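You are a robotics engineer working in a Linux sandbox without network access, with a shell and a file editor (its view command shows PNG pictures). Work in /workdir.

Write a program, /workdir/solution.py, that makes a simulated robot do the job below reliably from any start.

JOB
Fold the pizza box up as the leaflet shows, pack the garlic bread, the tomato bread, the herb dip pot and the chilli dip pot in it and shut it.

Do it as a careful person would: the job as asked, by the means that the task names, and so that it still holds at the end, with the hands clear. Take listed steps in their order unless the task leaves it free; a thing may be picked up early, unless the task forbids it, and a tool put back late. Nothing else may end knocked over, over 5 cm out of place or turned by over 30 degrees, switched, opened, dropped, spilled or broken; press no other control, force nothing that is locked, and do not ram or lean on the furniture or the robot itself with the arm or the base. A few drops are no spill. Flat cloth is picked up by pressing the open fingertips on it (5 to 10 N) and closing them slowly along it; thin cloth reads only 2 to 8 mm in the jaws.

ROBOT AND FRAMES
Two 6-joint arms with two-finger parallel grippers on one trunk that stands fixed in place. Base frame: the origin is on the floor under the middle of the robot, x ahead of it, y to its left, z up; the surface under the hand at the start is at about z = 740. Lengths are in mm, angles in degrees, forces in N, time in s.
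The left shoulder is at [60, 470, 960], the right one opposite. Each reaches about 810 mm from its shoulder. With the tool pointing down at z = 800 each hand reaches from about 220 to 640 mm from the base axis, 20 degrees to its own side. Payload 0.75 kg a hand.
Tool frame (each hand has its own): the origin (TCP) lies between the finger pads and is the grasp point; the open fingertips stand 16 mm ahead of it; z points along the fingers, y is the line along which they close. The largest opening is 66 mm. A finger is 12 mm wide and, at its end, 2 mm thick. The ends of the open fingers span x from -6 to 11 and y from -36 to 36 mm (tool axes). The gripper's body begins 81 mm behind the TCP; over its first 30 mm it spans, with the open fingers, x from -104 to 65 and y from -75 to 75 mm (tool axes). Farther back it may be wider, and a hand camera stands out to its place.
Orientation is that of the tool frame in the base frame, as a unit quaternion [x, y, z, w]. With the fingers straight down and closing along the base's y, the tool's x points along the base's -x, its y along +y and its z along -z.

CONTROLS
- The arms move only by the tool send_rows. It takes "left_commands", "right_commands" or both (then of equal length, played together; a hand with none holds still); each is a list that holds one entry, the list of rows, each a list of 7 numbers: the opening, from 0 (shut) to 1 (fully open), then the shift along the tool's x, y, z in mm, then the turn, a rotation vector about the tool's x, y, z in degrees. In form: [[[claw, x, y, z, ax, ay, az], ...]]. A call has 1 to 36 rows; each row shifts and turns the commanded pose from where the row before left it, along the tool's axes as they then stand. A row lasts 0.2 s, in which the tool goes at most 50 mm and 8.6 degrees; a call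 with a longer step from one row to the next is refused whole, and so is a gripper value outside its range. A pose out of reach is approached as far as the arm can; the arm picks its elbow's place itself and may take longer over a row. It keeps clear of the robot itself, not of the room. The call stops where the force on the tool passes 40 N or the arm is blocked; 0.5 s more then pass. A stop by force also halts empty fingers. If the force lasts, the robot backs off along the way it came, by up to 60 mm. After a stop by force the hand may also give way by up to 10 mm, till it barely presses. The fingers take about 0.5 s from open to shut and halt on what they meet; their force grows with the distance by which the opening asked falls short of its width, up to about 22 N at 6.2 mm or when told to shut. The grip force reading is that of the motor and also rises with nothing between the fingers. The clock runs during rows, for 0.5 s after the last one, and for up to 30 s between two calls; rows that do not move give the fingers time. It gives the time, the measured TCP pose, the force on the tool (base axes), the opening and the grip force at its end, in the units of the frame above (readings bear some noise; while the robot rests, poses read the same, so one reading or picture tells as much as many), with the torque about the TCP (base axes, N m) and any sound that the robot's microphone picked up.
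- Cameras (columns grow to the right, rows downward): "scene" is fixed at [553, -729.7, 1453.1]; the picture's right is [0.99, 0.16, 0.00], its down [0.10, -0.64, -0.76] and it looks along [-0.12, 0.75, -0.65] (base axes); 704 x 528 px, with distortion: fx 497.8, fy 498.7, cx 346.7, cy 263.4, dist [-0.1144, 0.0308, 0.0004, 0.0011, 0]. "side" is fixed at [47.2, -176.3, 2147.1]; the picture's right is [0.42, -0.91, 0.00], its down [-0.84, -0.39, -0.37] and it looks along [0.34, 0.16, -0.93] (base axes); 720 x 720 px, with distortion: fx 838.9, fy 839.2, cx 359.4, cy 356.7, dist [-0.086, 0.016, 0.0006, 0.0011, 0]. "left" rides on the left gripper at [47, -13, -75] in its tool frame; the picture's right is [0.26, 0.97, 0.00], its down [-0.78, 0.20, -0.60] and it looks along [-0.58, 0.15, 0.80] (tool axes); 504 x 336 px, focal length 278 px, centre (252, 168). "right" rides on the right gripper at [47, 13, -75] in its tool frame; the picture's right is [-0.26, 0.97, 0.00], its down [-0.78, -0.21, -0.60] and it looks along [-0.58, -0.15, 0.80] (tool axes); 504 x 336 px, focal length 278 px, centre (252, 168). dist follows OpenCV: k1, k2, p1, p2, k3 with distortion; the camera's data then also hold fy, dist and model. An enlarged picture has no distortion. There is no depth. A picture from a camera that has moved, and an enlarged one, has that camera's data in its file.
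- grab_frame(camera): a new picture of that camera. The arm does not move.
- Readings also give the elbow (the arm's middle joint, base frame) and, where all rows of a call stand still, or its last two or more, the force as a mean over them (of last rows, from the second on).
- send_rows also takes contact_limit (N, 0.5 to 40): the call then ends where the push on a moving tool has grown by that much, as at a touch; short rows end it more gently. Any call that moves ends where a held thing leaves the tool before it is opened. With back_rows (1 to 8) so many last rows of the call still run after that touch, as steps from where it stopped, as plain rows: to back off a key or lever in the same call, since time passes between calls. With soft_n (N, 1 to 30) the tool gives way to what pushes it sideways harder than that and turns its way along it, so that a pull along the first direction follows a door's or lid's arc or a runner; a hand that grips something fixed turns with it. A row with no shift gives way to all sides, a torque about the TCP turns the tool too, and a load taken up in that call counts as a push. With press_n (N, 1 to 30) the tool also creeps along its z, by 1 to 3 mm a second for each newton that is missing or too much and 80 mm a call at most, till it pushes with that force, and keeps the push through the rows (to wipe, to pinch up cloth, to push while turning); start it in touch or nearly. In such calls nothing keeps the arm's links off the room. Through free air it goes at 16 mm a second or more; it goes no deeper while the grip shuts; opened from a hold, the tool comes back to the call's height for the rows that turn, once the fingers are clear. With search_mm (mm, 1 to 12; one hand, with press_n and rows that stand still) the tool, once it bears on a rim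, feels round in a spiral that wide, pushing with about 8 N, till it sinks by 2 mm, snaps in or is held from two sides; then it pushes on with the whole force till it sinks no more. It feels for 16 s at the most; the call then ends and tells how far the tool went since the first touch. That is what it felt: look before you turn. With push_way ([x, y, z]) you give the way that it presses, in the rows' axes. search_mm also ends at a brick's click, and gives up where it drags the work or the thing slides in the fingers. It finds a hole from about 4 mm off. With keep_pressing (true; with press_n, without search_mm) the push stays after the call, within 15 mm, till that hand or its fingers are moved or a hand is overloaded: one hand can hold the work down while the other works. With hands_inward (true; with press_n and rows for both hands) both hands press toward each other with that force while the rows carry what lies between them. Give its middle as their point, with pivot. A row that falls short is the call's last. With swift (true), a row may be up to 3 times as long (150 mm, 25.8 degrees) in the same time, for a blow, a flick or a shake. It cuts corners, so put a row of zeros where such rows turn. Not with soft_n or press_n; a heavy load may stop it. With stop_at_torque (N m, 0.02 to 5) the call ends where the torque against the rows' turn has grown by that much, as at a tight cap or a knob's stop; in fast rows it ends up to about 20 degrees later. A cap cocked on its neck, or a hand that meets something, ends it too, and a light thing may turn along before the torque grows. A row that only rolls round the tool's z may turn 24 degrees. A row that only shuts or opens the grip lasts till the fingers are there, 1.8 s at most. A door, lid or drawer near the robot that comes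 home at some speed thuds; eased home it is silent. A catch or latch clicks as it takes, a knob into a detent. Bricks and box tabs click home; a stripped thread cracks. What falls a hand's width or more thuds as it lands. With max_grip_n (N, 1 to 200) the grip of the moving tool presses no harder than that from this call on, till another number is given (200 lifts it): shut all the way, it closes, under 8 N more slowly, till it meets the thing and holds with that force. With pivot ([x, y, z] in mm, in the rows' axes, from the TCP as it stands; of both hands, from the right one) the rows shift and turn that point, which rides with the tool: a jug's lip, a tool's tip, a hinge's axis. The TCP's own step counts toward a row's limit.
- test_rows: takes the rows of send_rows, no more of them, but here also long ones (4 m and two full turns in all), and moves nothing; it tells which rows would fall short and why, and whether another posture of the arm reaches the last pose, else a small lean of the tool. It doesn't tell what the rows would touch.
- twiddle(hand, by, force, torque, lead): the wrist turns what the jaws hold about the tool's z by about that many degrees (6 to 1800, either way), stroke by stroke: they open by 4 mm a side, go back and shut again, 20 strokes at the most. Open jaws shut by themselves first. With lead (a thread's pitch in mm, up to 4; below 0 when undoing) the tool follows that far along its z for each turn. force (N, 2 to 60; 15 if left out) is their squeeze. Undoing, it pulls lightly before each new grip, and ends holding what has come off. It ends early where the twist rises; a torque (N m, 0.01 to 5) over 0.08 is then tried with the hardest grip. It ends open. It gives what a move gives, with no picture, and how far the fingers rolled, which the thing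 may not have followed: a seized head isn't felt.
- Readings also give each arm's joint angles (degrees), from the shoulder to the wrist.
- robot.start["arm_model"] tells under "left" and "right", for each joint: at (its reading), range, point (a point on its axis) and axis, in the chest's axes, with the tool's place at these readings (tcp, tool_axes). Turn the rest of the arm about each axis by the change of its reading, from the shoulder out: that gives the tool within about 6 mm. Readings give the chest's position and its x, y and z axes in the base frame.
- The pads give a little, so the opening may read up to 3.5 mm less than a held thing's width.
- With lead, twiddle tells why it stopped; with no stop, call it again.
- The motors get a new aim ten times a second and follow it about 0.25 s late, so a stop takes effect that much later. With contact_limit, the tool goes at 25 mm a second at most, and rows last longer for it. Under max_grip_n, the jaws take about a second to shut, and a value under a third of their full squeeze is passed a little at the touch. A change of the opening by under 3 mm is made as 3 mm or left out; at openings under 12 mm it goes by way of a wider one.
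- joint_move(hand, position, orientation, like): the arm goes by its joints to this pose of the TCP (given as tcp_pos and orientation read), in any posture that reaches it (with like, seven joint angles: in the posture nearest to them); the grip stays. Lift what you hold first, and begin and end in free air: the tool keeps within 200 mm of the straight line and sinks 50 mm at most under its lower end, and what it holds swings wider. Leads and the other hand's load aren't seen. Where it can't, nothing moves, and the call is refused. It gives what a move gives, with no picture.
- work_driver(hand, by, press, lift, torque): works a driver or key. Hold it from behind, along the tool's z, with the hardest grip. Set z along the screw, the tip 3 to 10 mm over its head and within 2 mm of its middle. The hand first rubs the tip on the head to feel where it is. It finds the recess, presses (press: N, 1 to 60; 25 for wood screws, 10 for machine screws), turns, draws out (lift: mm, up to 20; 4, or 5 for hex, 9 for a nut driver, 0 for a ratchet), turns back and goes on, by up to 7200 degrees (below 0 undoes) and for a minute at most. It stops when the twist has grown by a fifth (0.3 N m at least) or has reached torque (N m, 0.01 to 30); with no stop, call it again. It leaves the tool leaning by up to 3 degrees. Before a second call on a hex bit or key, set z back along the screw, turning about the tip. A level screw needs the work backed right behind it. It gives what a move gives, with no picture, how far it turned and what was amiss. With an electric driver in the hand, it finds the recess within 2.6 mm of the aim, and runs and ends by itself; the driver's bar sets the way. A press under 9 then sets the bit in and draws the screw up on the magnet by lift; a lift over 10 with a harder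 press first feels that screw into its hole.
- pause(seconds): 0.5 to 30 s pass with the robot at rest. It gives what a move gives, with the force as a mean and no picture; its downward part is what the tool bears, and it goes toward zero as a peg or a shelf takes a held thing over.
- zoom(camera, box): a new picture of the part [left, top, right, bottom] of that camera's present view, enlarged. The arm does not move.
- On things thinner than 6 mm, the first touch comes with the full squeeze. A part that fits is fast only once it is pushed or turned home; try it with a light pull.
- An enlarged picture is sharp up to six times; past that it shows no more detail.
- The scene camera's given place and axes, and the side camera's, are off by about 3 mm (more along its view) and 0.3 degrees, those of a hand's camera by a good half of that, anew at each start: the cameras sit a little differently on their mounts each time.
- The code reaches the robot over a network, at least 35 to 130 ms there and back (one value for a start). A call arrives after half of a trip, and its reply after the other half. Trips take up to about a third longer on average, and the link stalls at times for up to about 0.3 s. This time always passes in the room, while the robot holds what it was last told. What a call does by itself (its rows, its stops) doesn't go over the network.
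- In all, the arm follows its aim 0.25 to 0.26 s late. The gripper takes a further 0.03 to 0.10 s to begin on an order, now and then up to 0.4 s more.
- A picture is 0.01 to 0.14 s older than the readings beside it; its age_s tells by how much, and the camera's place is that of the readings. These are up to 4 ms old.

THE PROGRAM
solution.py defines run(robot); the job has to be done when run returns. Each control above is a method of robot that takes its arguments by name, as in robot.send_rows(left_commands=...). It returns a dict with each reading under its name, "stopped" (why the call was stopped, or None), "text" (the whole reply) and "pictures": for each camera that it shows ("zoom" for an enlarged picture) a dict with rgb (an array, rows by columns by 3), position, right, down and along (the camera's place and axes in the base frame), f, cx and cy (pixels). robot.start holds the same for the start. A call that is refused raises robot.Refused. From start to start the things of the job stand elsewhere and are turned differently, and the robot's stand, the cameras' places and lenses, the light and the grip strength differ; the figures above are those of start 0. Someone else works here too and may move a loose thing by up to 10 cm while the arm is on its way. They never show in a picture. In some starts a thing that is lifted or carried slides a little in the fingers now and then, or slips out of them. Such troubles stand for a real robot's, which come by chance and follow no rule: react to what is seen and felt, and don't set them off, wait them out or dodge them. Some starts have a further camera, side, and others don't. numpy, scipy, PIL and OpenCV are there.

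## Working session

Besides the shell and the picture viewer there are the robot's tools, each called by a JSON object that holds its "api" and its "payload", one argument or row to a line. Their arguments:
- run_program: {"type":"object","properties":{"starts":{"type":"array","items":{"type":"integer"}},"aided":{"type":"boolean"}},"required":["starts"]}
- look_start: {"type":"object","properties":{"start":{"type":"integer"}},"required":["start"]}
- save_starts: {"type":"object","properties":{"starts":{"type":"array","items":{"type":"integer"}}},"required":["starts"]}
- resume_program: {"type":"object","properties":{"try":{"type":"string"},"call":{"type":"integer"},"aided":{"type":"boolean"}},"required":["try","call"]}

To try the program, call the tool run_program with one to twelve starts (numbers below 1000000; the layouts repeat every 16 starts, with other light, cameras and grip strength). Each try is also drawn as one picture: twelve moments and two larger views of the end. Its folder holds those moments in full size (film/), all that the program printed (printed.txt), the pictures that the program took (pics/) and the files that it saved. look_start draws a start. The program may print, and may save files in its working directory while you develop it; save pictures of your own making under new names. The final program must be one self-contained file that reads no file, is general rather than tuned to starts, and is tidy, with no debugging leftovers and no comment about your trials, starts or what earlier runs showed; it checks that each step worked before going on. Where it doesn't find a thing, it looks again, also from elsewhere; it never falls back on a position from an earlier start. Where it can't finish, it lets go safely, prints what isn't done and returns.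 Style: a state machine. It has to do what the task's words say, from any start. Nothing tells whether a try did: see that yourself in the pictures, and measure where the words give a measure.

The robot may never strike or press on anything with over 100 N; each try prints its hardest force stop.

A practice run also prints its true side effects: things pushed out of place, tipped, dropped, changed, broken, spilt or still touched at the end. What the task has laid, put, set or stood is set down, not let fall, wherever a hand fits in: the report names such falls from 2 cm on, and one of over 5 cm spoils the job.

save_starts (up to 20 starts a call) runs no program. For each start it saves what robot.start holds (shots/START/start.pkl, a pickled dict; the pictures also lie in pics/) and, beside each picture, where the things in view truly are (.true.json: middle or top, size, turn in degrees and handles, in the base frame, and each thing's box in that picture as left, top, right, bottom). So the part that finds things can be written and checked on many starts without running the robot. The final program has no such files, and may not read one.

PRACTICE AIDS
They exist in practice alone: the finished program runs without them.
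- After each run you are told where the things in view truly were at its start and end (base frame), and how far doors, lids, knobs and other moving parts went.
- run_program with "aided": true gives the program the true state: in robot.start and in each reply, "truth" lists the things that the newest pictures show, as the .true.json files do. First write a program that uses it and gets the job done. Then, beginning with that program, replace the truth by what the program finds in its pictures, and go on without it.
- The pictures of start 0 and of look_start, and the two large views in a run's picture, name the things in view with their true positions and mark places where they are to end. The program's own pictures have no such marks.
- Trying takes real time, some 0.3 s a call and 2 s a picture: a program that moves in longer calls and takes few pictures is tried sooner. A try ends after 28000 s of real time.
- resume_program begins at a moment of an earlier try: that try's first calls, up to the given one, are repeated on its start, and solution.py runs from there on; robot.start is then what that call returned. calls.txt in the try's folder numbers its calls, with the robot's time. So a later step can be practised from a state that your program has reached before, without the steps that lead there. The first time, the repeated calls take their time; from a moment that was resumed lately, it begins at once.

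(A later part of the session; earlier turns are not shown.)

```bash
cd /workdir; ls; ls src dev exp; wc -l src/* dev/* exp/lib.py; cat build.sh; cat src/a_geom.py
```

```text
__pycache__
build.sh
dev
exp
pics
runs
shots
solution.py
src
start0
t1.py
t2.py
t3.py
t4.py
t5.py
t6.py
t7.py
t8.py
t9.py
dev:
__pycache__
base.py
dev.py
fitk.py
flat.py
kin.py
last.sh
lay.py
lib.py
mos.py
ortho.py
z.sh

exp:
e1.py
e10.py
e11.py
e12.py
e13.py
e14.py
e15.py
e16.py
e17.py
e18.py
e19.py
e2.py
e20.py
e21.py
e22.py
e23.py
e24.py
e25.py
e26.py
e27.py
e28.py
e3.py
e4.py
e5.py
e6.py
e7.py
e8.py
e9.py
lib.py

src:
a_geom.py
b_cam.py
c_arm.py
d_blank.py
m_job.py
    147 src/a_geom.py
     78 src/b_cam.py
    204 src/c_arm.py
    107 src/d_blank.py
     68 src/m_job.py
      0 dev/__pycache__
     19 dev/base.py
     48 dev/dev.py
     15 dev/fitk.py
     45 dev/flat.py
     30 dev/kin.py
      2 dev/last.sh
     19 dev/lay.py
     68 dev/lib.py
     11 dev/mos.py
     28 dev/ortho.py
      4 dev/z.sh
    370 exp/lib.py
   1263 total
#!/bin/bash
# build.sh exp.py : dev build;  build.sh : final build
cd /workdir
if [ -n "$1" ]; then cat src/*.py dev/dev.py "$@" > solution.py; else cat src/*.py | python3 dev/strip.py > solution.py; fi
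python3 -m py_compile solution.py
"""Folds a pizza box from its blank, packs two breads and two dip pots in it and shuts it."""
import math
from collections import namedtuple

import cv2
import numpy as np
from scipy.ndimage import map_coordinates
from scipy.optimize import least_squares
from scipy.spatial.transform import Rotation

TABLE = 740.0
X, Y, Z = np.eye(3)
HANDS = ("left", "right")


class Trouble(Exception):
    """A step has failed in a way that the program cannot mend."""


# ------------------------------------------------------------------ geometry

def vec(*a):
    return np.array(a, float)


def unit(v):
    v = np.asarray(v, float)
    return v / np.linalg.norm(v)


def sin(deg):
    return math.sin(math.radians(deg))


def cos(deg):
    return math.cos(math.radians(deg))


def turn(axis, deg):
    return Rotation.from_rotvec(unit(axis) * math.radians(deg)).as_matrix()


def rotvec(R):
    return np.degrees(Rotation.from_matrix(R).as_rotvec())


def from_rotvec(w):
    return Rotation.from_rotvec(np.radians(w)).as_matrix()


def rx(a):
    c, s = math.cos(a), math.sin(a)
    return np.array([[1, 0, 0], [0, c, -s], [0, s, c]])


def ry(a):
    c, s = math.cos(a), math.sin(a)
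    return np.array([[c, 0, s], [0, 1, 0], [-s, 0, c]])


def rz(a):
    c, s = math.cos(a), math.sin(a)
    return np.array([[c, -s, 0], [s, c, 0], [0, 0, 1]])


def tool_axes(z, y):
    """The tool's axes with the fingers along z, closing as nearly as can be along y."""
    z = unit(z)
    y = unit(y - z * np.dot(y, z))
    return np.column_stack([np.cross(y, z), y, z])


def jacobian(f, x, step=0.01):
    r = f(x)
    return r, np.column_stack([(f(x + step * e) - r) / step for e in np.eye(len(x))])


# ---------------------------------------------------------------- kinematics

MIRROR = {"left": vec(-1, 1, 1, -1, 1, -1), "right": np.ones(6)}
LOW = np.radians([-175, -104, 2, -175, -105, -175])
HIGH = np.radians([175, 70, 178, 175, 126, 175])
UPPER, FORE, HAND = vec(60, 0, 300), 300.0, 199.8
FLANGE = np.array([[0, 0, 1], [0, 1, 0], [-1, 0, 0.0]])
ERROR_SPREAD = np.r_[1.5, 0.7, 0.7, 4, 2, 4, 5, 5, 3, 4, 2, 2, 1, 1, 1, 2, 2, 2, 0.2, 0.2, 0.2]
STIFFNESS = vec(2.0, 4.6, 4.0, 1.65, 2.2, 0.5)
NO_ERROR = np.zeros(len(ERROR_SPREAD))


def links(shoulder, q, e=NO_ERROR):
    """Elbow, wrist, TCP, tool axes and joint axes of an arm whose build is off by e."""
    q = q + np.radians(e[:6])
    r1 = rz(q[0])
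    r2 = r1 @ ry(q[1])
    r3 = r2 @ ry(q[2] - math.pi / 2)
    r4 = r3 @ rx(q[3])
    r5 = r4 @ ry(q[4])
    r6 = r5 @ rx(q[5])
    elbow = shoulder + e[6:9] + r1[:, 0] * e[9] + r2 @ UPPER + r2[:, 2] * e[10]
    wrist = elbow + r3[:, 0] * (FORE + e[11]) + r4 @ e[12:15]
    R = r6 @ FLANGE
    tcp = wrist + R[:, 2] * HAND + R @ e[15:18]
    if e is not NO_ERROR:
        R = R @ from_rotvec(e[18:])
    return elbow, wrist, tcp, R, np.array([Z, r2[:, 1], r3[:, 1], r4[:, 0], r5[:, 1], r6[:, 0]])


def forward(shoulder, q, e=NO_ERROR):
    return links(shoulder, q, e)[2:4]


def inverse(shoulder, p, R, like):
    """The joint angles nearest to `like` that give a pose, or None if it is out of reach."""
    w = p - HAND * R[:, 2] - shoulder
    out = math.hypot(w[0], w[1])
    d, upper, bend = math.hypot(out, w[2]), np.linalg.norm(UPPER), math.atan2(UPPER[0], UPPER[2])
    if not 100 < d < upper + FORE - 0.1:
        return None
    q1 = math.atan2(w[1], w[0])
    q2 = math.atan2(out, w[2]) - math.acos((upper**2 + d * d - FORE**2) / (2 * upper * d)) - bend
    q3 = math.pi - math.acos((upper**2 + FORE**2 - d * d) / (2 * upper * FORE)) + bend
    M = (rz(q1) @ ry(q2 + q3 - math.pi / 2)).T @ R @ FLANGE.T
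    options = []
    for s in (1, -1):
        q = vec(q1, q2, q3, math.atan2(s * M[1, 0], -s * M[2, 0]),
                s * math.acos(max(-1, min(1, M[0, 0]))), math.atan2(s * M[0, 1], s * M[0, 2]))
        q[5] += 2 * math.pi * round((like[5] - q[5]) / (2 * math.pi))
        options.append(q)
    return min(options, key=lambda q: np.abs(q - like)[3:5].sum())


def give_way(shoulder, q, force):
    """How far each joint's aim has to lie beyond it for the fingertips to push with a force."""
    elbow, wrist, tcp, R, axes = links(shoulder, q)
    levers = (tcp + 16 * R[:, 2] - np.array([shoulder, shoulder, elbow, wrist, wrist, wrist])) / 1000
    return np.radians((np.cross(levers, force) * axes).sum(1) / STIFFNESS)


def sag_and_friction(shoulder, q):
    """How far each joint gives way to the arm's weight, and half of its dead band."""
    elbow, wrist, tcp, R, axes = links(shoulder, q)
    arms = np.array([elbow - shoulder, wrist - elbow, tcp - wrist, 100 * R[:, 0]]) / 1000
    give = np.array([[0, 0, 0, 0], [3.35, 2.05, 0.88, 0], [0, 1.58, 0.65, 0],
                     [0, 0, 2.47, -0.91], [0, 0, 1.85, -1.07], [0, 0, 0, 0]])
    sag = (np.cross(give @ arms, -Z) * axes).sum(1)
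    return np.radians(sag), np.radians([0.26, 0.13 + 0.51 * abs(sag[1]), 0.45, 0.17, 0.15, 0.3])
wc: dev/__pycache__: Is a directory
```

```bash
cd /workdir; cat src/b_cam.py src/c_arm.py
```

```text
# ------------------------------------------------------------------- cameras

class View:
    """A picture and the camera that took it."""

    def __init__(self, picture):
        self.rgb = np.asarray(picture["rgb"])
        self.p = np.array(picture["position"], float)
        self.R = np.column_stack([picture["right"], picture["down"], picture["along"]])
        self.f = vec(picture["f"], picture.get("fy", picture["f"]))
        self.c = vec(picture["cx"], picture["cy"])
        self.dist = np.array(picture["dist"], float) if "dist" in picture else None
        self.size = vec(*self.rgb.shape[1::-1])
        self.hidden = np.zeros(self.rgb.shape[:2], np.uint8)

    def placed(self, p, R):
        other = object.__new__(View)
        other.__dict__.update(self.__dict__, p=p, R=R)
        return other

    def moved(self, x, about):
        """The view from a camera that is shifted by x[:3] and turned by x[3:] about a point."""
        R = from_rotvec(x[3:])
        return self.placed(about + R @ (self.p - about) + x[:3], R @ self.R)

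    def project(self, P):
        d = (P - self.p) @ self.R
        a = d[..., :2] / np.maximum(d[..., 2:], 1.0)
        if self.dist is not None:
            k1, k2, p1, p2, k3 = self.dist
            x, y = np.clip(a[..., 0], -1.5, 1.5), np.clip(a[..., 1], -1.5, 1.5)
            r = x * x + y * y
            s = 1 + k1 * r + k2 * r * r + k3 * r**3
            a = np.stack([x * s + 2 * p1 * x * y + p2 * (r + 2 * x * x),
                          y * s + p1 * (r + 2 * y * y) + 2 * p2 * x * y], -1)
        return self.c + self.f * a

    def rays(self, pixels):
        a = (np.asarray(pixels, float).reshape(-1, 2) - self.c) / self.f
        if self.dist is not None:
            a = cv2.undistortPoints(a[:, None], np.eye(3), self.dist)[:, 0]
        return np.c_[a, np.ones(len(a))] @ self.R.T

    def on_level(self, pixels, z):
        d = self.rays(pixels)
        return self.p + d * ((z - self.p[2]) / np.minimum(d[:, 2], -1e-3))[:, None]

    def normals(self, P, along, out):
        """Pixels of edge points, and the picture's unit vectors across the edge, to the side `out`."""
        q = self.project(P)
        n = (self.project(P + along) - q)[:, ::-1] * [1, -1]
        n /= np.maximum(np.linalg.norm(n, axis=1), 1e-9)[:, None]
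        return q, n * np.where(((self.project(P + out) - q) * n).sum(1) < 0, -1, 1)[:, None]


def sample(image, pixels, order=1, outside=np.nan):
    return map_coordinates(image, [pixels[..., 1] - 0.5, pixels[..., 0] - 0.5], order=order, cval=outside)


def steps_down(image, hidden, q, n, reach, least):
    """Where the image falls most steeply along each normal: the offsets, and which are found."""
    s = np.arange(-reach - 1.5, reach + 1.6, 0.5)
    line = q[:, None] + s[None, :, None] * n[:, None]
    profile = sample(image, line)
    fall = np.nan_to_num(profile[:, :-4] - profile[:, 4:]) * (sample(hidden, line[:, 2:-2], 0, 1) == 0)
    s = s[2:-2]
    k = np.clip(np.argmax(fall * np.exp(-(s / reach)**2 / 2), 1), 1, len(s) - 2)
    a, b, c = (fall[np.arange(len(k)), k + i] for i in (-1, 0, 1))
    offset = s[k] + 0.25 * np.clip((a - c) / np.minimum(a - 2 * b + c, -1e-6), -2, 2)
    return offset, (b > least) & (a > 0) & (c > 0)


def warmth(rgb):
    """High on cardboard, about zero on the robot and the floor, low on the blue table."""
    a = cv2.GaussianBlur(rgb.astype(np.float32), (0, 0), 0.7)
    return a[..., 0] - a[..., 2]


# ---------------------------------------------------------------------- arms

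OPEN = 66.0
TIP = vec(3, 0, 14)
NO_PUSH = np.zeros(3)
At = namedtuple("At", "p R gap push step rows", defaults=(None, None, None, None, None, 1))
FINGER_EDGES = np.array([
    [(7.2, -33.5, 18.53), (-3.77, -33.5, 19.04), Y], [(8.81, 33.5, 14.93), (-1.34, 33.5, 14.91), -Y],
    [(-3.94, -33.6, 16.75), (-9.79, -35, -5.29), Y], [(-1.85, 33.6, 13.43), (-8.19, 35, -6.59), -Y],
    [(5.89, -35.5, 21.54), (11.73, -42, -1.56), X], [(9.28, 34, 13.21), (16.03, 38, -11.88), X]])


class Arm:
    """One arm. Its poses are those of the point midway between the fingertips, as they truly stand."""

    def __init__(self, rig, name):
        self.rig, self.name = rig, name
        self.side = 1 if name == "left" else -1
        self.shoulder = vec(*rig.reading["chest position"]) + rig.reading["arm_model"][name]["point"][1]
        self.error = np.zeros(len(ERROR_SPREAD))
        self.mount = np.zeros(3)
        self.aim = self.lead = self.joints()
        self.push = NO_PUSH
        self.sent = self.read_pose()
        self.heading = np.zeros(6)
        self.trim = np.zeros(6)
        self.gap = OPEN

    def read(self, what):
        return np.array(self.rig.reading[f"{self.name}_{what}"], float)

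    def read_pose(self):
        return self.read("tcp_pos"), Rotation.from_quat(self.read("orientation")).as_matrix()

    def joints(self):
        rough = np.radians(np.delete(self.read("joint angles"), 2)) * MIRROR[self.name]
        fine = inverse(self.shoulder, *self.read_pose(), rough)
        return fine if fine is not None and np.abs(fine - rough).max() < 0.02 else rough

    def pose_at(self, q):
        p, R = forward(self.shoulder, q, self.error)
        return p + R @ TIP, R

    def pose(self):
        return self.pose_at(self.joints())

    def solve(self, p, R, like=None):
        """The joint readings at which the fingertips stand at a pose, or None if there are none."""
        offsets = np.radians(self.error[:6])
        q = vec(0, 0, 0, 0, 1, 0) if like is None else like
        tcp, axes = p - R @ TIP, R @ from_rotvec(self.error[18:]).T
        for _ in range(3):
            q = inverse(self.shoulder, tcp, axes, q + offsets)
            if q is None:
                return None
            q = q - offsets
            tcp = tcp + p - self.pose_at(q)[0]
        return q if np.all(q > LOW + 0.03) and np.all(q < HIGH - 0.03) else None

    def command_for(self, q, push=NO_PUSH):
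        """The pose to ask for so that the joints come to q in spite of weight and friction."""
        give = give_way(self.shoulder, q, push)
        lead = q + give
        self.heading = np.where(np.abs(lead - self.lead) > 2e-4, np.sign(lead - self.lead), self.heading)
        self.heading[1:3] = np.where(np.abs(give) > 0.003, np.sign(give), self.heading)[1:3]
        self.aim, self.lead, self.push = q, lead, push
        sag, friction = sag_and_friction(self.shoulder, q)
        return forward(self.shoulder, lead - sag + friction * self.heading + self.trim)

    def rows_to(self, q, gap, push):
        p, R = self.command_for(q, push)
        p0, R0 = self.sent
        w = rotvec(R0.T @ R)
        n = int(max(np.linalg.norm(p - p0) / 49, np.linalg.norm(w) / 8.5)) + 1
        self.sent, self.gap = (p, R), gap
        return [[float(np.clip(gap / OPEN, 0, 1)), *((R0 @ from_rotvec(w * i / n)).T @ (p - p0) / n).tolist(),
                 *(w / n).tolist()] for i in range(n)]

    def line(self, way, step=25, swing=6):
        """Joint readings, openings and pushes along straight lines through a list of stations."""
        q, gap, push, out = self.aim, self.gap, self.push, []
        p0, R0 = self.pose_at(q)
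        for station in way:
            p, R, end_gap, end_push = (old if new is None else new for old, new in zip((p0, R0, gap, push), station))
            w = rotvec(R0.T @ R)
            n = int(max(np.linalg.norm(p - p0) / (station.step or step), np.linalg.norm(w) / swing,
                        np.linalg.norm(end_push - push) / 8, station.rows - 1)) + 1
            for t in np.arange(1, n + 1) / n:
                q = self.solve(p0 + t * (p - p0), R0 @ from_rotvec(t * w), q)
                if q is None:
                    raise Trouble(f"the {self.name} arm cannot reach {np.round(p)}")
                out.append((q, gap + t * (end_gap - gap), push + t * (end_push - push)))
            p0, R0, gap, push = p, R, end_gap, end_push
        return out

    def sweep(self, q, gap=None):
        """The same along a straight line in the joints."""
        poses = [self.pose_at(self.aim + t * (q - self.aim)) for t in np.linspace(0, 1, 9)]
        length = sum(max(np.linalg.norm(b[0] - a[0]) / 36, np.linalg.norm(rotvec(a[1].T @ b[1])) / 7)
                     for a, b in zip(poses, poses[1:]))
        n = int(length) + 2
        return [(self.aim + t * (q - self.aim), self.gap if gap is None else gap, NO_PUSH)
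                for t in np.arange(1, n + 1) / n]

    def move(self, *way, step=25, swing=6, **options):
        return self.rig.play({self: self.line(way, step, swing)}, **options)

    def shift(self, d, gap=None, **options):
        return self.move(At(self.pose_at(self.aim)[0] + d, gap=gap, push=NO_PUSH), **options)

    def grip(self, gap, rows=1, **options):
        return self.rig.play({self: [(self.aim, gap, self.push)] * rows}, **options)

    def swing_to(self, p, R, gap=None):
        q = self.solve(p, R)
        if q is None:
            raise Trouble(f"the {self.name} arm cannot reach {np.round(p)}")
        self.trim = np.zeros(6)
        return self.rig.play({self: self.sweep(q, gap)})

    def settle(self, within=0.8, tries=3):
        """Takes out what is left between the aim and the readings. The hand must be free."""
        for _ in range(tries):
            miss = self.aim - self.joints()
            if np.linalg.norm(self.pose()[0] - self.pose_at(self.aim)[0]) < within:
                break
            matters = np.abs(miss) > np.radians([0.04, 0.04, 0.06, 0.12, 0.12, 0.5])
            self.heading = np.where(matters, np.sign(miss), self.heading)
            self.trim = np.clip(self.trim + 0.8 * miss * matters, -0.012, 0.012)
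            self.grip(self.gap)

    def resync(self):
        """After a stop the commanded pose is not known: sets it anew where the hand stands."""
        self.aim = self.lead = self.joints()
        self.heading, self.trim = np.zeros(6), np.zeros(6)
        self.sent = p, R = self.command_for(self.aim)
        self.rig.call("joint_move", hand=self.name, position=p.tolist(),
                      orientation=Rotation.from_matrix(R).as_quat().tolist(),
                      like=np.insert(np.degrees(self.aim * MIRROR[self.name]), 2, 0).tolist())

    def raw_view(self):
        """A picture from the hand's camera, with the camera's place in the tool's frame."""
        view = View(self.rig.call("grab_frame", camera=self.name)["pictures"][self.name])
        p, R = self.read_pose()
        return view.placed(R.T @ (view.p - p), R.T @ view.R)

    def in_room(self, view, q, error=None):
        p, R = forward(self.shoulder, q, self.error if error is None else error)
        return view.placed(p + R @ (view.p + self.mount), R @ view.R)

    def find_mount(self, views):
        """Measures where the camera sits from the outline of the open fingers in its pictures."""
        mirror = vec(1, self.side, 1)
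        t = np.linspace(0.12, 0.88, 10)[:, None]
        P = np.concatenate([a + t * (b - a) for a, b, _ in FINGER_EDGES]) * mirror
        along = np.repeat([unit(b - a) for a, b, _ in FINGER_EDGES], len(t), 0) * mirror
        out = np.repeat(FINGER_EDGES[:, 2], len(t), 0) * mirror
        bright = np.percentile([v.rgb.max(-1) for v in views], 70, axis=0).astype(np.float32)
        dark = -cv2.GaussianBlur(bright, (0, 0), 0.7)
        view = views[0].placed(np.mean([v.p for v in views], 0), views[0].R)
        x = np.zeros(3)
        for reach in (18, 10, 5, 3):
            q, n = view.placed(view.p + x, view.R).normals(P, along, out)
            offset, found = steps_down(dark, np.zeros(dark.shape), q, n, reach, 15)
            hits = q + offset[:, None] * n
            for _ in range(4):
                r, J = jacobian(lambda x: ((view.placed(view.p + x, view.R).project(P) - hits) * n).sum(1), x)
                w = found / (1 + (4 * r / reach)**2)
                x = x - np.linalg.solve(J.T @ (J * w[:, None]) + 0.05 * np.eye(3), J.T @ (w * r))
        self.mount = x


class Rig:
    """The robot: its newest readings and its two arms."""

    def __init__(self, robot):
        self.robot, self.reading = robot, robot.start
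        self.sounds = []
        self.left, self.right = self.arms = [Arm(self, name) for name in HANDS]

    def call(self, control, **arguments):
        reply = getattr(self.robot, control)(**arguments)
        if "left_tcp_pos" in reply:
            self.reading = reply
        return reply

    def play(self, paths, **options):
        """Plays joint paths of one arm or both. Returns why it was stopped, or None."""
        count = max(map(len, paths.values()))
        rows = {arm: [] for arm in paths}
        for i in range(count):
            parts = {arm: arm.rows_to(*path[min(i, len(path) - 1)]) for arm, path in paths.items()}
            for arm, part in parts.items():
                rows[arm] += part + [[part[-1][0]] + [0.0] * 6] * (max(map(len, parts.values())) - len(part))
        for i in range(0, max(map(len, rows.values())), 36):
            commands = {f"{arm.name}_commands": [r[i:i + 36]] for arm, r in rows.items()}
            stopped = self.call("send_rows", **commands, **options)["stopped"]
            if stopped:
                for arm in paths:
                    arm.resync()
                return stopped
        return None
```

```bash
cd /workdir; cat src/d_blank.py src/m_job.py dev/dev.py
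```

```text
# ------------------------------------------------------------ the flat blank

HALF_OUTLINE = [
    [(0, 198.7), (32, 198.7), (35.5, 201.7), (65, 201.7), (69.5, 198.7), (85, 198.7), (88.5, 151), (88.5, 147.5)],
    [(95, 148), (95, 154.5), (127.5, 154.5), (137.5, 134), (137.5, 94), (139.5, 94), (139.5, -92), (137.5, -92),
     (137.3, -128), (127, -147), (95, -147)],
    [(87.5, -150), (94, -151), (100, -154.5), (110, -164.5), (118.7, -177), (127, -193.5), (127, -303.5),
     (87.5, -320), (87.5, -327), (82, -328), (70, -365.8), (0, -365.8)]]


def outline_points():
    """Points on the upper edge of the flat blank in its own frame, and their outward normals."""
    points, normals = [], []
    for run in HALF_OUTLINE:
        for a, b in zip(np.array(run), np.array(run[1:])):
            length = np.linalg.norm(b - a)
            if length > 8:
                for t in np.arange(2.5, length - 2, 4) / length:
                    points.append([*(a + t * (b - a)), 3])
                    normals.append([(a - b)[1] / length, (b - a)[0] / length, 0])
    mirror = vec(-1, 1, 1)
    return np.r_[points, points * mirror], np.r_[normals, normals * mirror]


def top_view(view, image, corner, shape, mm, z, outside=np.nan):
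    """The image as it lies on a level plane: index i runs along x and j along y."""
    i, j = np.indices(shape)
    P = np.stack([corner[0] + mm * i, corner[1] + mm * j, np.full(shape, z)], -1)
    return sample(image, view.project(P), outside=outside)


def search_blank(views):
    """Tries the blank's shape all over the table. Returns its middle, its turn and how well it fits."""
    corner, shape, mm = vec(-100, -750), (280, 400), 4.0
    evidence = np.zeros(shape, np.float32)
    for view in views:
        tint = warmth(view.rgb) / (view.rgb.sum(-1, dtype=np.float32) + 60)
        tint = np.nan_to_num(top_view(view, tint, corner, shape, mm, TABLE))
        evidence += np.clip((np.abs(tint) - 0.04) / 0.04, 0, 1) * np.sign(tint)
    half = np.concatenate(HALF_OUTLINE)
    ring = np.r_[half, half[::-1] * [-1, 1]]
    best = (-1, None, None)
    for yaw in range(-180, 180, 3):
        inner = np.zeros((201, 201), np.uint8)
        cv2.fillPoly(inner, [np.round((ring @ turn(Z, yaw)[:2, :2].T)[:, ::-1] / mm + 100).astype(np.int32)], 1)
        rim = cv2.dilate(inner, np.ones((13, 13))) - inner
        border = inner - cv2.erode(inner, np.ones((13, 13)))
        kernel = inner / inner.sum() + border / border.sum() - 1.5 * rim / rim.sum()
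        score = cv2.filter2D(evidence, -1, kernel.astype(np.float32), borderType=cv2.BORDER_CONSTANT)
        at = np.unravel_index(np.argmax(score), shape)
        if score[at] > best[0]:
            best = (score[at], vec(*(corner + mm * np.array(at)), TABLE), yaw)
    return best[1], best[2], best[0] / 3.5 / len(views)


def fit_to_blank(view, origin, yaw, about, reaches, spread):
    """Shifts and turns a camera about a point till the flat blank's outline fits its picture.

    Returns the correction, its information matrix and how many edge points fit."""
    P, N = outline_points()
    B = turn(Z, yaw)
    P, N = origin + P @ B.T, N @ B.T
    warm = warmth(view.rgb)
    hidden = cv2.dilate(((view.rgb.max(-1) < 75) & (np.abs(warm) < 14)).astype(np.uint8), np.ones((7, 7)))
    x, prior = np.zeros(6), np.diag(1 / np.repeat(spread, 3)**2)
    for reach in reaches:
        seen = view.moved(x, about)
        Q = P - np.outer(((seen.p - P) * N).sum(1) > 0, 3 * Z)
        q, n = seen.normals(Q, np.cross(N, Z), N)
        offset, found = steps_down(warm, hidden, q, n, reach, 22)
        hits = q + offset[:, None] * n
        found &= (np.nan_to_num(sample(warm, hits + 2.5 * n), nan=99) < 30) & ((Q - seen.p) @ seen.R[:, 2] > 30)
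        Q, n, hits = Q[found], n[found], hits[found]
        for _ in range(4):
            r, J = jacobian(lambda x: ((view.moved(x, about).project(Q) - hits) * n).sum(1), x)
            w = 1 / (1 + (6 * r / reach)**2)**2 / (0.2 * reach)**2
            information = J.T @ (J * w[:, None])
            x = x - np.linalg.solve(information + prior, J.T @ (w * r) + prior @ x)
    return x, information, int((np.abs(r) < 0.8).sum())


def calibrate(arm, shots, origin, yaw):
    """Fits the arm's build errors to pictures of the flat blank. Returns how many pictures agree."""
    arm.find_mount([view for view, _ in shots])
    for reaches, spread in (((45, 32, 22, 14, 8, 5, 3), (12, 5)), ((12, 6, 3, 3), (6, 1.5))):
        sightings = []
        for view, q in shots:
            tcp, R = forward(arm.shoulder, q, arm.error)
            x, information, count = fit_to_blank(arm.in_room(view, q), origin, yaw, tcp, reaches, spread)
            if count > 40:
                doubt = np.linalg.inv(information + 1e-4 * np.eye(6)) + np.diag(np.repeat([0.35, 0.1], 3)**2)
                sightings.append((q, tcp + x[:3], from_rotvec(x[3:]) @ R, np.linalg.cholesky(np.linalg.inv(doubt)).T))
        if not sightings:
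            return 0

        def misfit(e):
            poses = [forward(arm.shoulder, q, e) for q, *_ in sightings]
            return np.concatenate([weight @ np.r_[p - tcp, rotvec(R @ axes.T)]
                                   for (p, R), (_, tcp, axes, weight) in zip(poses, sightings)] + [e / ERROR_SPREAD])

        fit = least_squares(misfit, arm.error, loss="soft_l1", max_nfev=25)
        arm.error = fit.x
    misses = np.linalg.norm(fit.fun[:6 * len(sightings)].reshape(-1, 6), axis=1)
    DEBUG(arm.name, "calib", misses, arm.error, arm.mount)
    return int((misses < 5).sum())


# ------------------------------------------------------------------- the job

DOWN = tool_axes(-Z, Y)
# The hand's turn about the vertical, its pitch and roll, and the camera's distance from the blank.
CALIBRATION_VIEWS = [(-135, 30, 0, 330), (-95, 15, 25, 290), (-60, 25, -15, 340), (-10, 0, 0, 280),
                     (0, 25, 20, 330), (50, 15, -25, 280), (95, 25, 10, 340), (135, 35, -10, 300)]


class Job:
    def __init__(self, robot):
        self.rig = Rig(robot)
        self.left, self.right = self.rig.arms
        self.fixed = {name: View(picture) for name, picture in robot.start["pictures"].items() if name not in HANDS}
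        self.origin, self.yaw = None, None

    def home(self, *arms):
        for arm in arms:
            p, R = arm.pose_at(arm.aim)
            if p[2] < TABLE + 100:
                arm.move(At(vec(p[0], p[1], TABLE + 100), push=NO_PUSH))
        self.rig.play({arm: arm.sweep(arm.solve(vec(300, 460 * arm.side, TABLE + 260), DOWN), OPEN) for arm in arms})

    def grab(self, name):
        view = View(self.rig.call("grab_frame", camera=name)["pictures"][name])
        return view.placed(self.fixed[name].p, self.fixed[name].R)

    def enlarge(self, name, points, margin):
        """An enlarged picture from a fixed camera of the room around some points."""
        whole = self.fixed[name]
        q = whole.project(points)
        middle = (q.min(0) + q.max(0)) / 2
        half = np.ptp(q, axis=0) / 2 + margin * whole.f[0] / np.linalg.norm(points.mean(0) - whole.p)
        half = whole.size * np.clip((half / whole.size).max(), 1 / 12, 0.5)
        middle = np.clip(middle, half, whole.size - half)
        box = np.r_[middle - half, middle + half].round().astype(int).tolist()
        return View(self.rig.call("zoom", camera=name, box=box)["pictures"]["zoom"]).placed(whole.p, whole.R)

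    def survey(self):
        for arm in self.rig.arms:
            arm.resync()
        self.home(self.left, self.right)
        origin, yaw, score = search_blank([self.grab(name) for name in self.fixed])
        rim = origin + outline_points()[0] @ turn(Z, yaw).T
        close = {name: self.enlarge(name, rim, 25) for name in self.fixed}
        x, _, count = fit_to_blank(close["scene"], origin, yaw, origin, (20, 12, 8, 5, 3), (10, 1))
        self.origin, self.yaw = origin - x[:3] * [1, 1, 0], yaw - x[5]
        for name, view in close.items():
            x, _, count = fit_to_blank(view, self.origin, self.yaw, self.origin, (14, 8, 5, 3, 3), (6, 0.5))
            DEBUG(name, x, count)
            self.fixed[name] = self.fixed[name].moved(x, self.origin)
        for arm, v in ((self.left, 70), (self.right, -170)):
            shots = []
            for spin, pitch, roll, distance in CALIBRATION_VIEWS:
                R = turn(Z, (spin - 42) * arm.side) @ DOWN @ turn(Y, pitch) @ turn(X, roll * arm.side)
                sight = R @ unit(vec(-0.45, 0.15 * arm.side, 0.8))
                p = self.origin + turn(Z, self.yaw) @ vec(0, v, 0) - distance * sight + R @ vec(-47, 0, 91)
                p[2] = max(p[2], TABLE + 110)
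                p[0] = min(p[0], 520)
                q = arm.solve(p, R)
                while q is None or q[2] < 0.6:
                    p += 20 * unit(arm.shoulder - p)
                    q = arm.solve(p, R)
                self.rig.play({arm: arm.sweep(q)})
                shots.append((arm.raw_view(), arm.joints()))
            calibrate(arm, shots, self.origin, self.yaw)
            self.home(arm)

# development helpers, appended after the src modules
import pickle, os, time, glob
from PIL import Image
np.set_printoptions(precision=1, suppress=True, linewidth=200)
def DEBUG(*a): print(*a)
_call = Rig.call
def _logged(self, control, **kw):
    r = _call(self, control, **kw)
    self.n = getattr(self, 'n', 0) + 1
    if 'truth' in r: self.tr = {t['name']: t for t in r['truth']}
    if r.get('stopped'): print('  STOP', self.reading['time_s'], r['stopped'][:150])
    for l in r['text'].split('\n'):
        if 'sound' in l.lower() or 'heard' in l.lower() or 'short' in l.lower(): print('  >>', self.reading['time_s'], l[:150])
    return r
Rig.call = _logged
import sys, types
def _reg():
    m = types.ModuleType('devmod'); sys.modules['devmod'] = m
    for k, v in list(globals().items()):
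        if isinstance(v, type) and v.__module__ in (__name__, 'devmod'): v.__module__ = 'devmod'; setattr(m, k, v)
def save(job, tag):
    _reg(); rig = job.rig; robot = rig.robot; rig.call('pause', seconds=0.5); rig.robot = None
    pickle.dump(job, open(f'state_{tag}.pkl', 'wb')); rig.robot = robot
    print('SAVED', tag, 'call', rig.n, 't', rig.reading['time_s'])
def load(robot, run, tag):
    _reg(); job = pickle.load(open(glob.glob(f'/workdir/runs/{run}*/state_{tag}.pkl')[0], 'rb')); job.rig.robot = robot; job.rig.reading = robot.start
    for a in job.rig.arms:
        if not hasattr(a, 'lead'): a.lead, a.push = a.aim, NO_PUSH
    return job
def angles(rig):
    T = getattr(rig, 'tr', {}); b = T.get('pizza box')
    sh = lambda k: ''.join(w[0] for w in k[10:].split()).upper() if k[10:] != 'lid' else 'LID'
    return f"box {b and (b['centre'], b['yaw'], b['tilt'])} " + ' '.join(f"{sh(k)}={t['now']}" for k, t in sorted(T.items()) if 'now' in t and k.startswith('pizza') and abs(t['now']) > 0.4)
def show(arm, tag='', frame=None):
    p, R = arm.pose(); a, A = arm.pose_at(arm.aim)
    o, B = frame if frame else (vec(0, 0, TABLE), np.eye(3))
    print(f"[{arm.rig.n} {arm.rig.reading['time_s']}] {tag} {arm.name[0]}", B.T @ (p - o), 'miss', B.T @ (p - a), 'F', B.T @ arm.read('contact_force'), 'w', arm.read('gripper_width'), arm.read('finger_force'), angles(arm.rig))
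def snap(rig, P, half=150, cam='scene'):
    v = View(rig.pics0[cam]); q = v.project(np.array(P, float)); w, h = v.size
    r = half * v.f[0] / np.linalg.norm(P - v.p)
    return rig.call('zoom', camera=cam, box=[int(max(0, q[0] - r * w / h)), int(max(0, q[1] - r)), int(min(w, q[0] + r * w / h)), int(min(h, q[1] + r))])
def true_frame(rig):
    b = rig.tr['pizza box']; return vec(*b['centre'][:2], TABLE), turn(Z, b['yaw'] - 180)
def look(rig, P, half=70, cam='scene'):
    snap(rig, P, half, cam); return true_frame(rig)
def pick_roll(arm, p, R):
    qs = [(arm.solve(p, A), A) for A in (R, R @ turn(Z, 180))]
    return min([x for x in qs if x[0] is not None], key=lambda x: abs(x[0][5]))[1]
```

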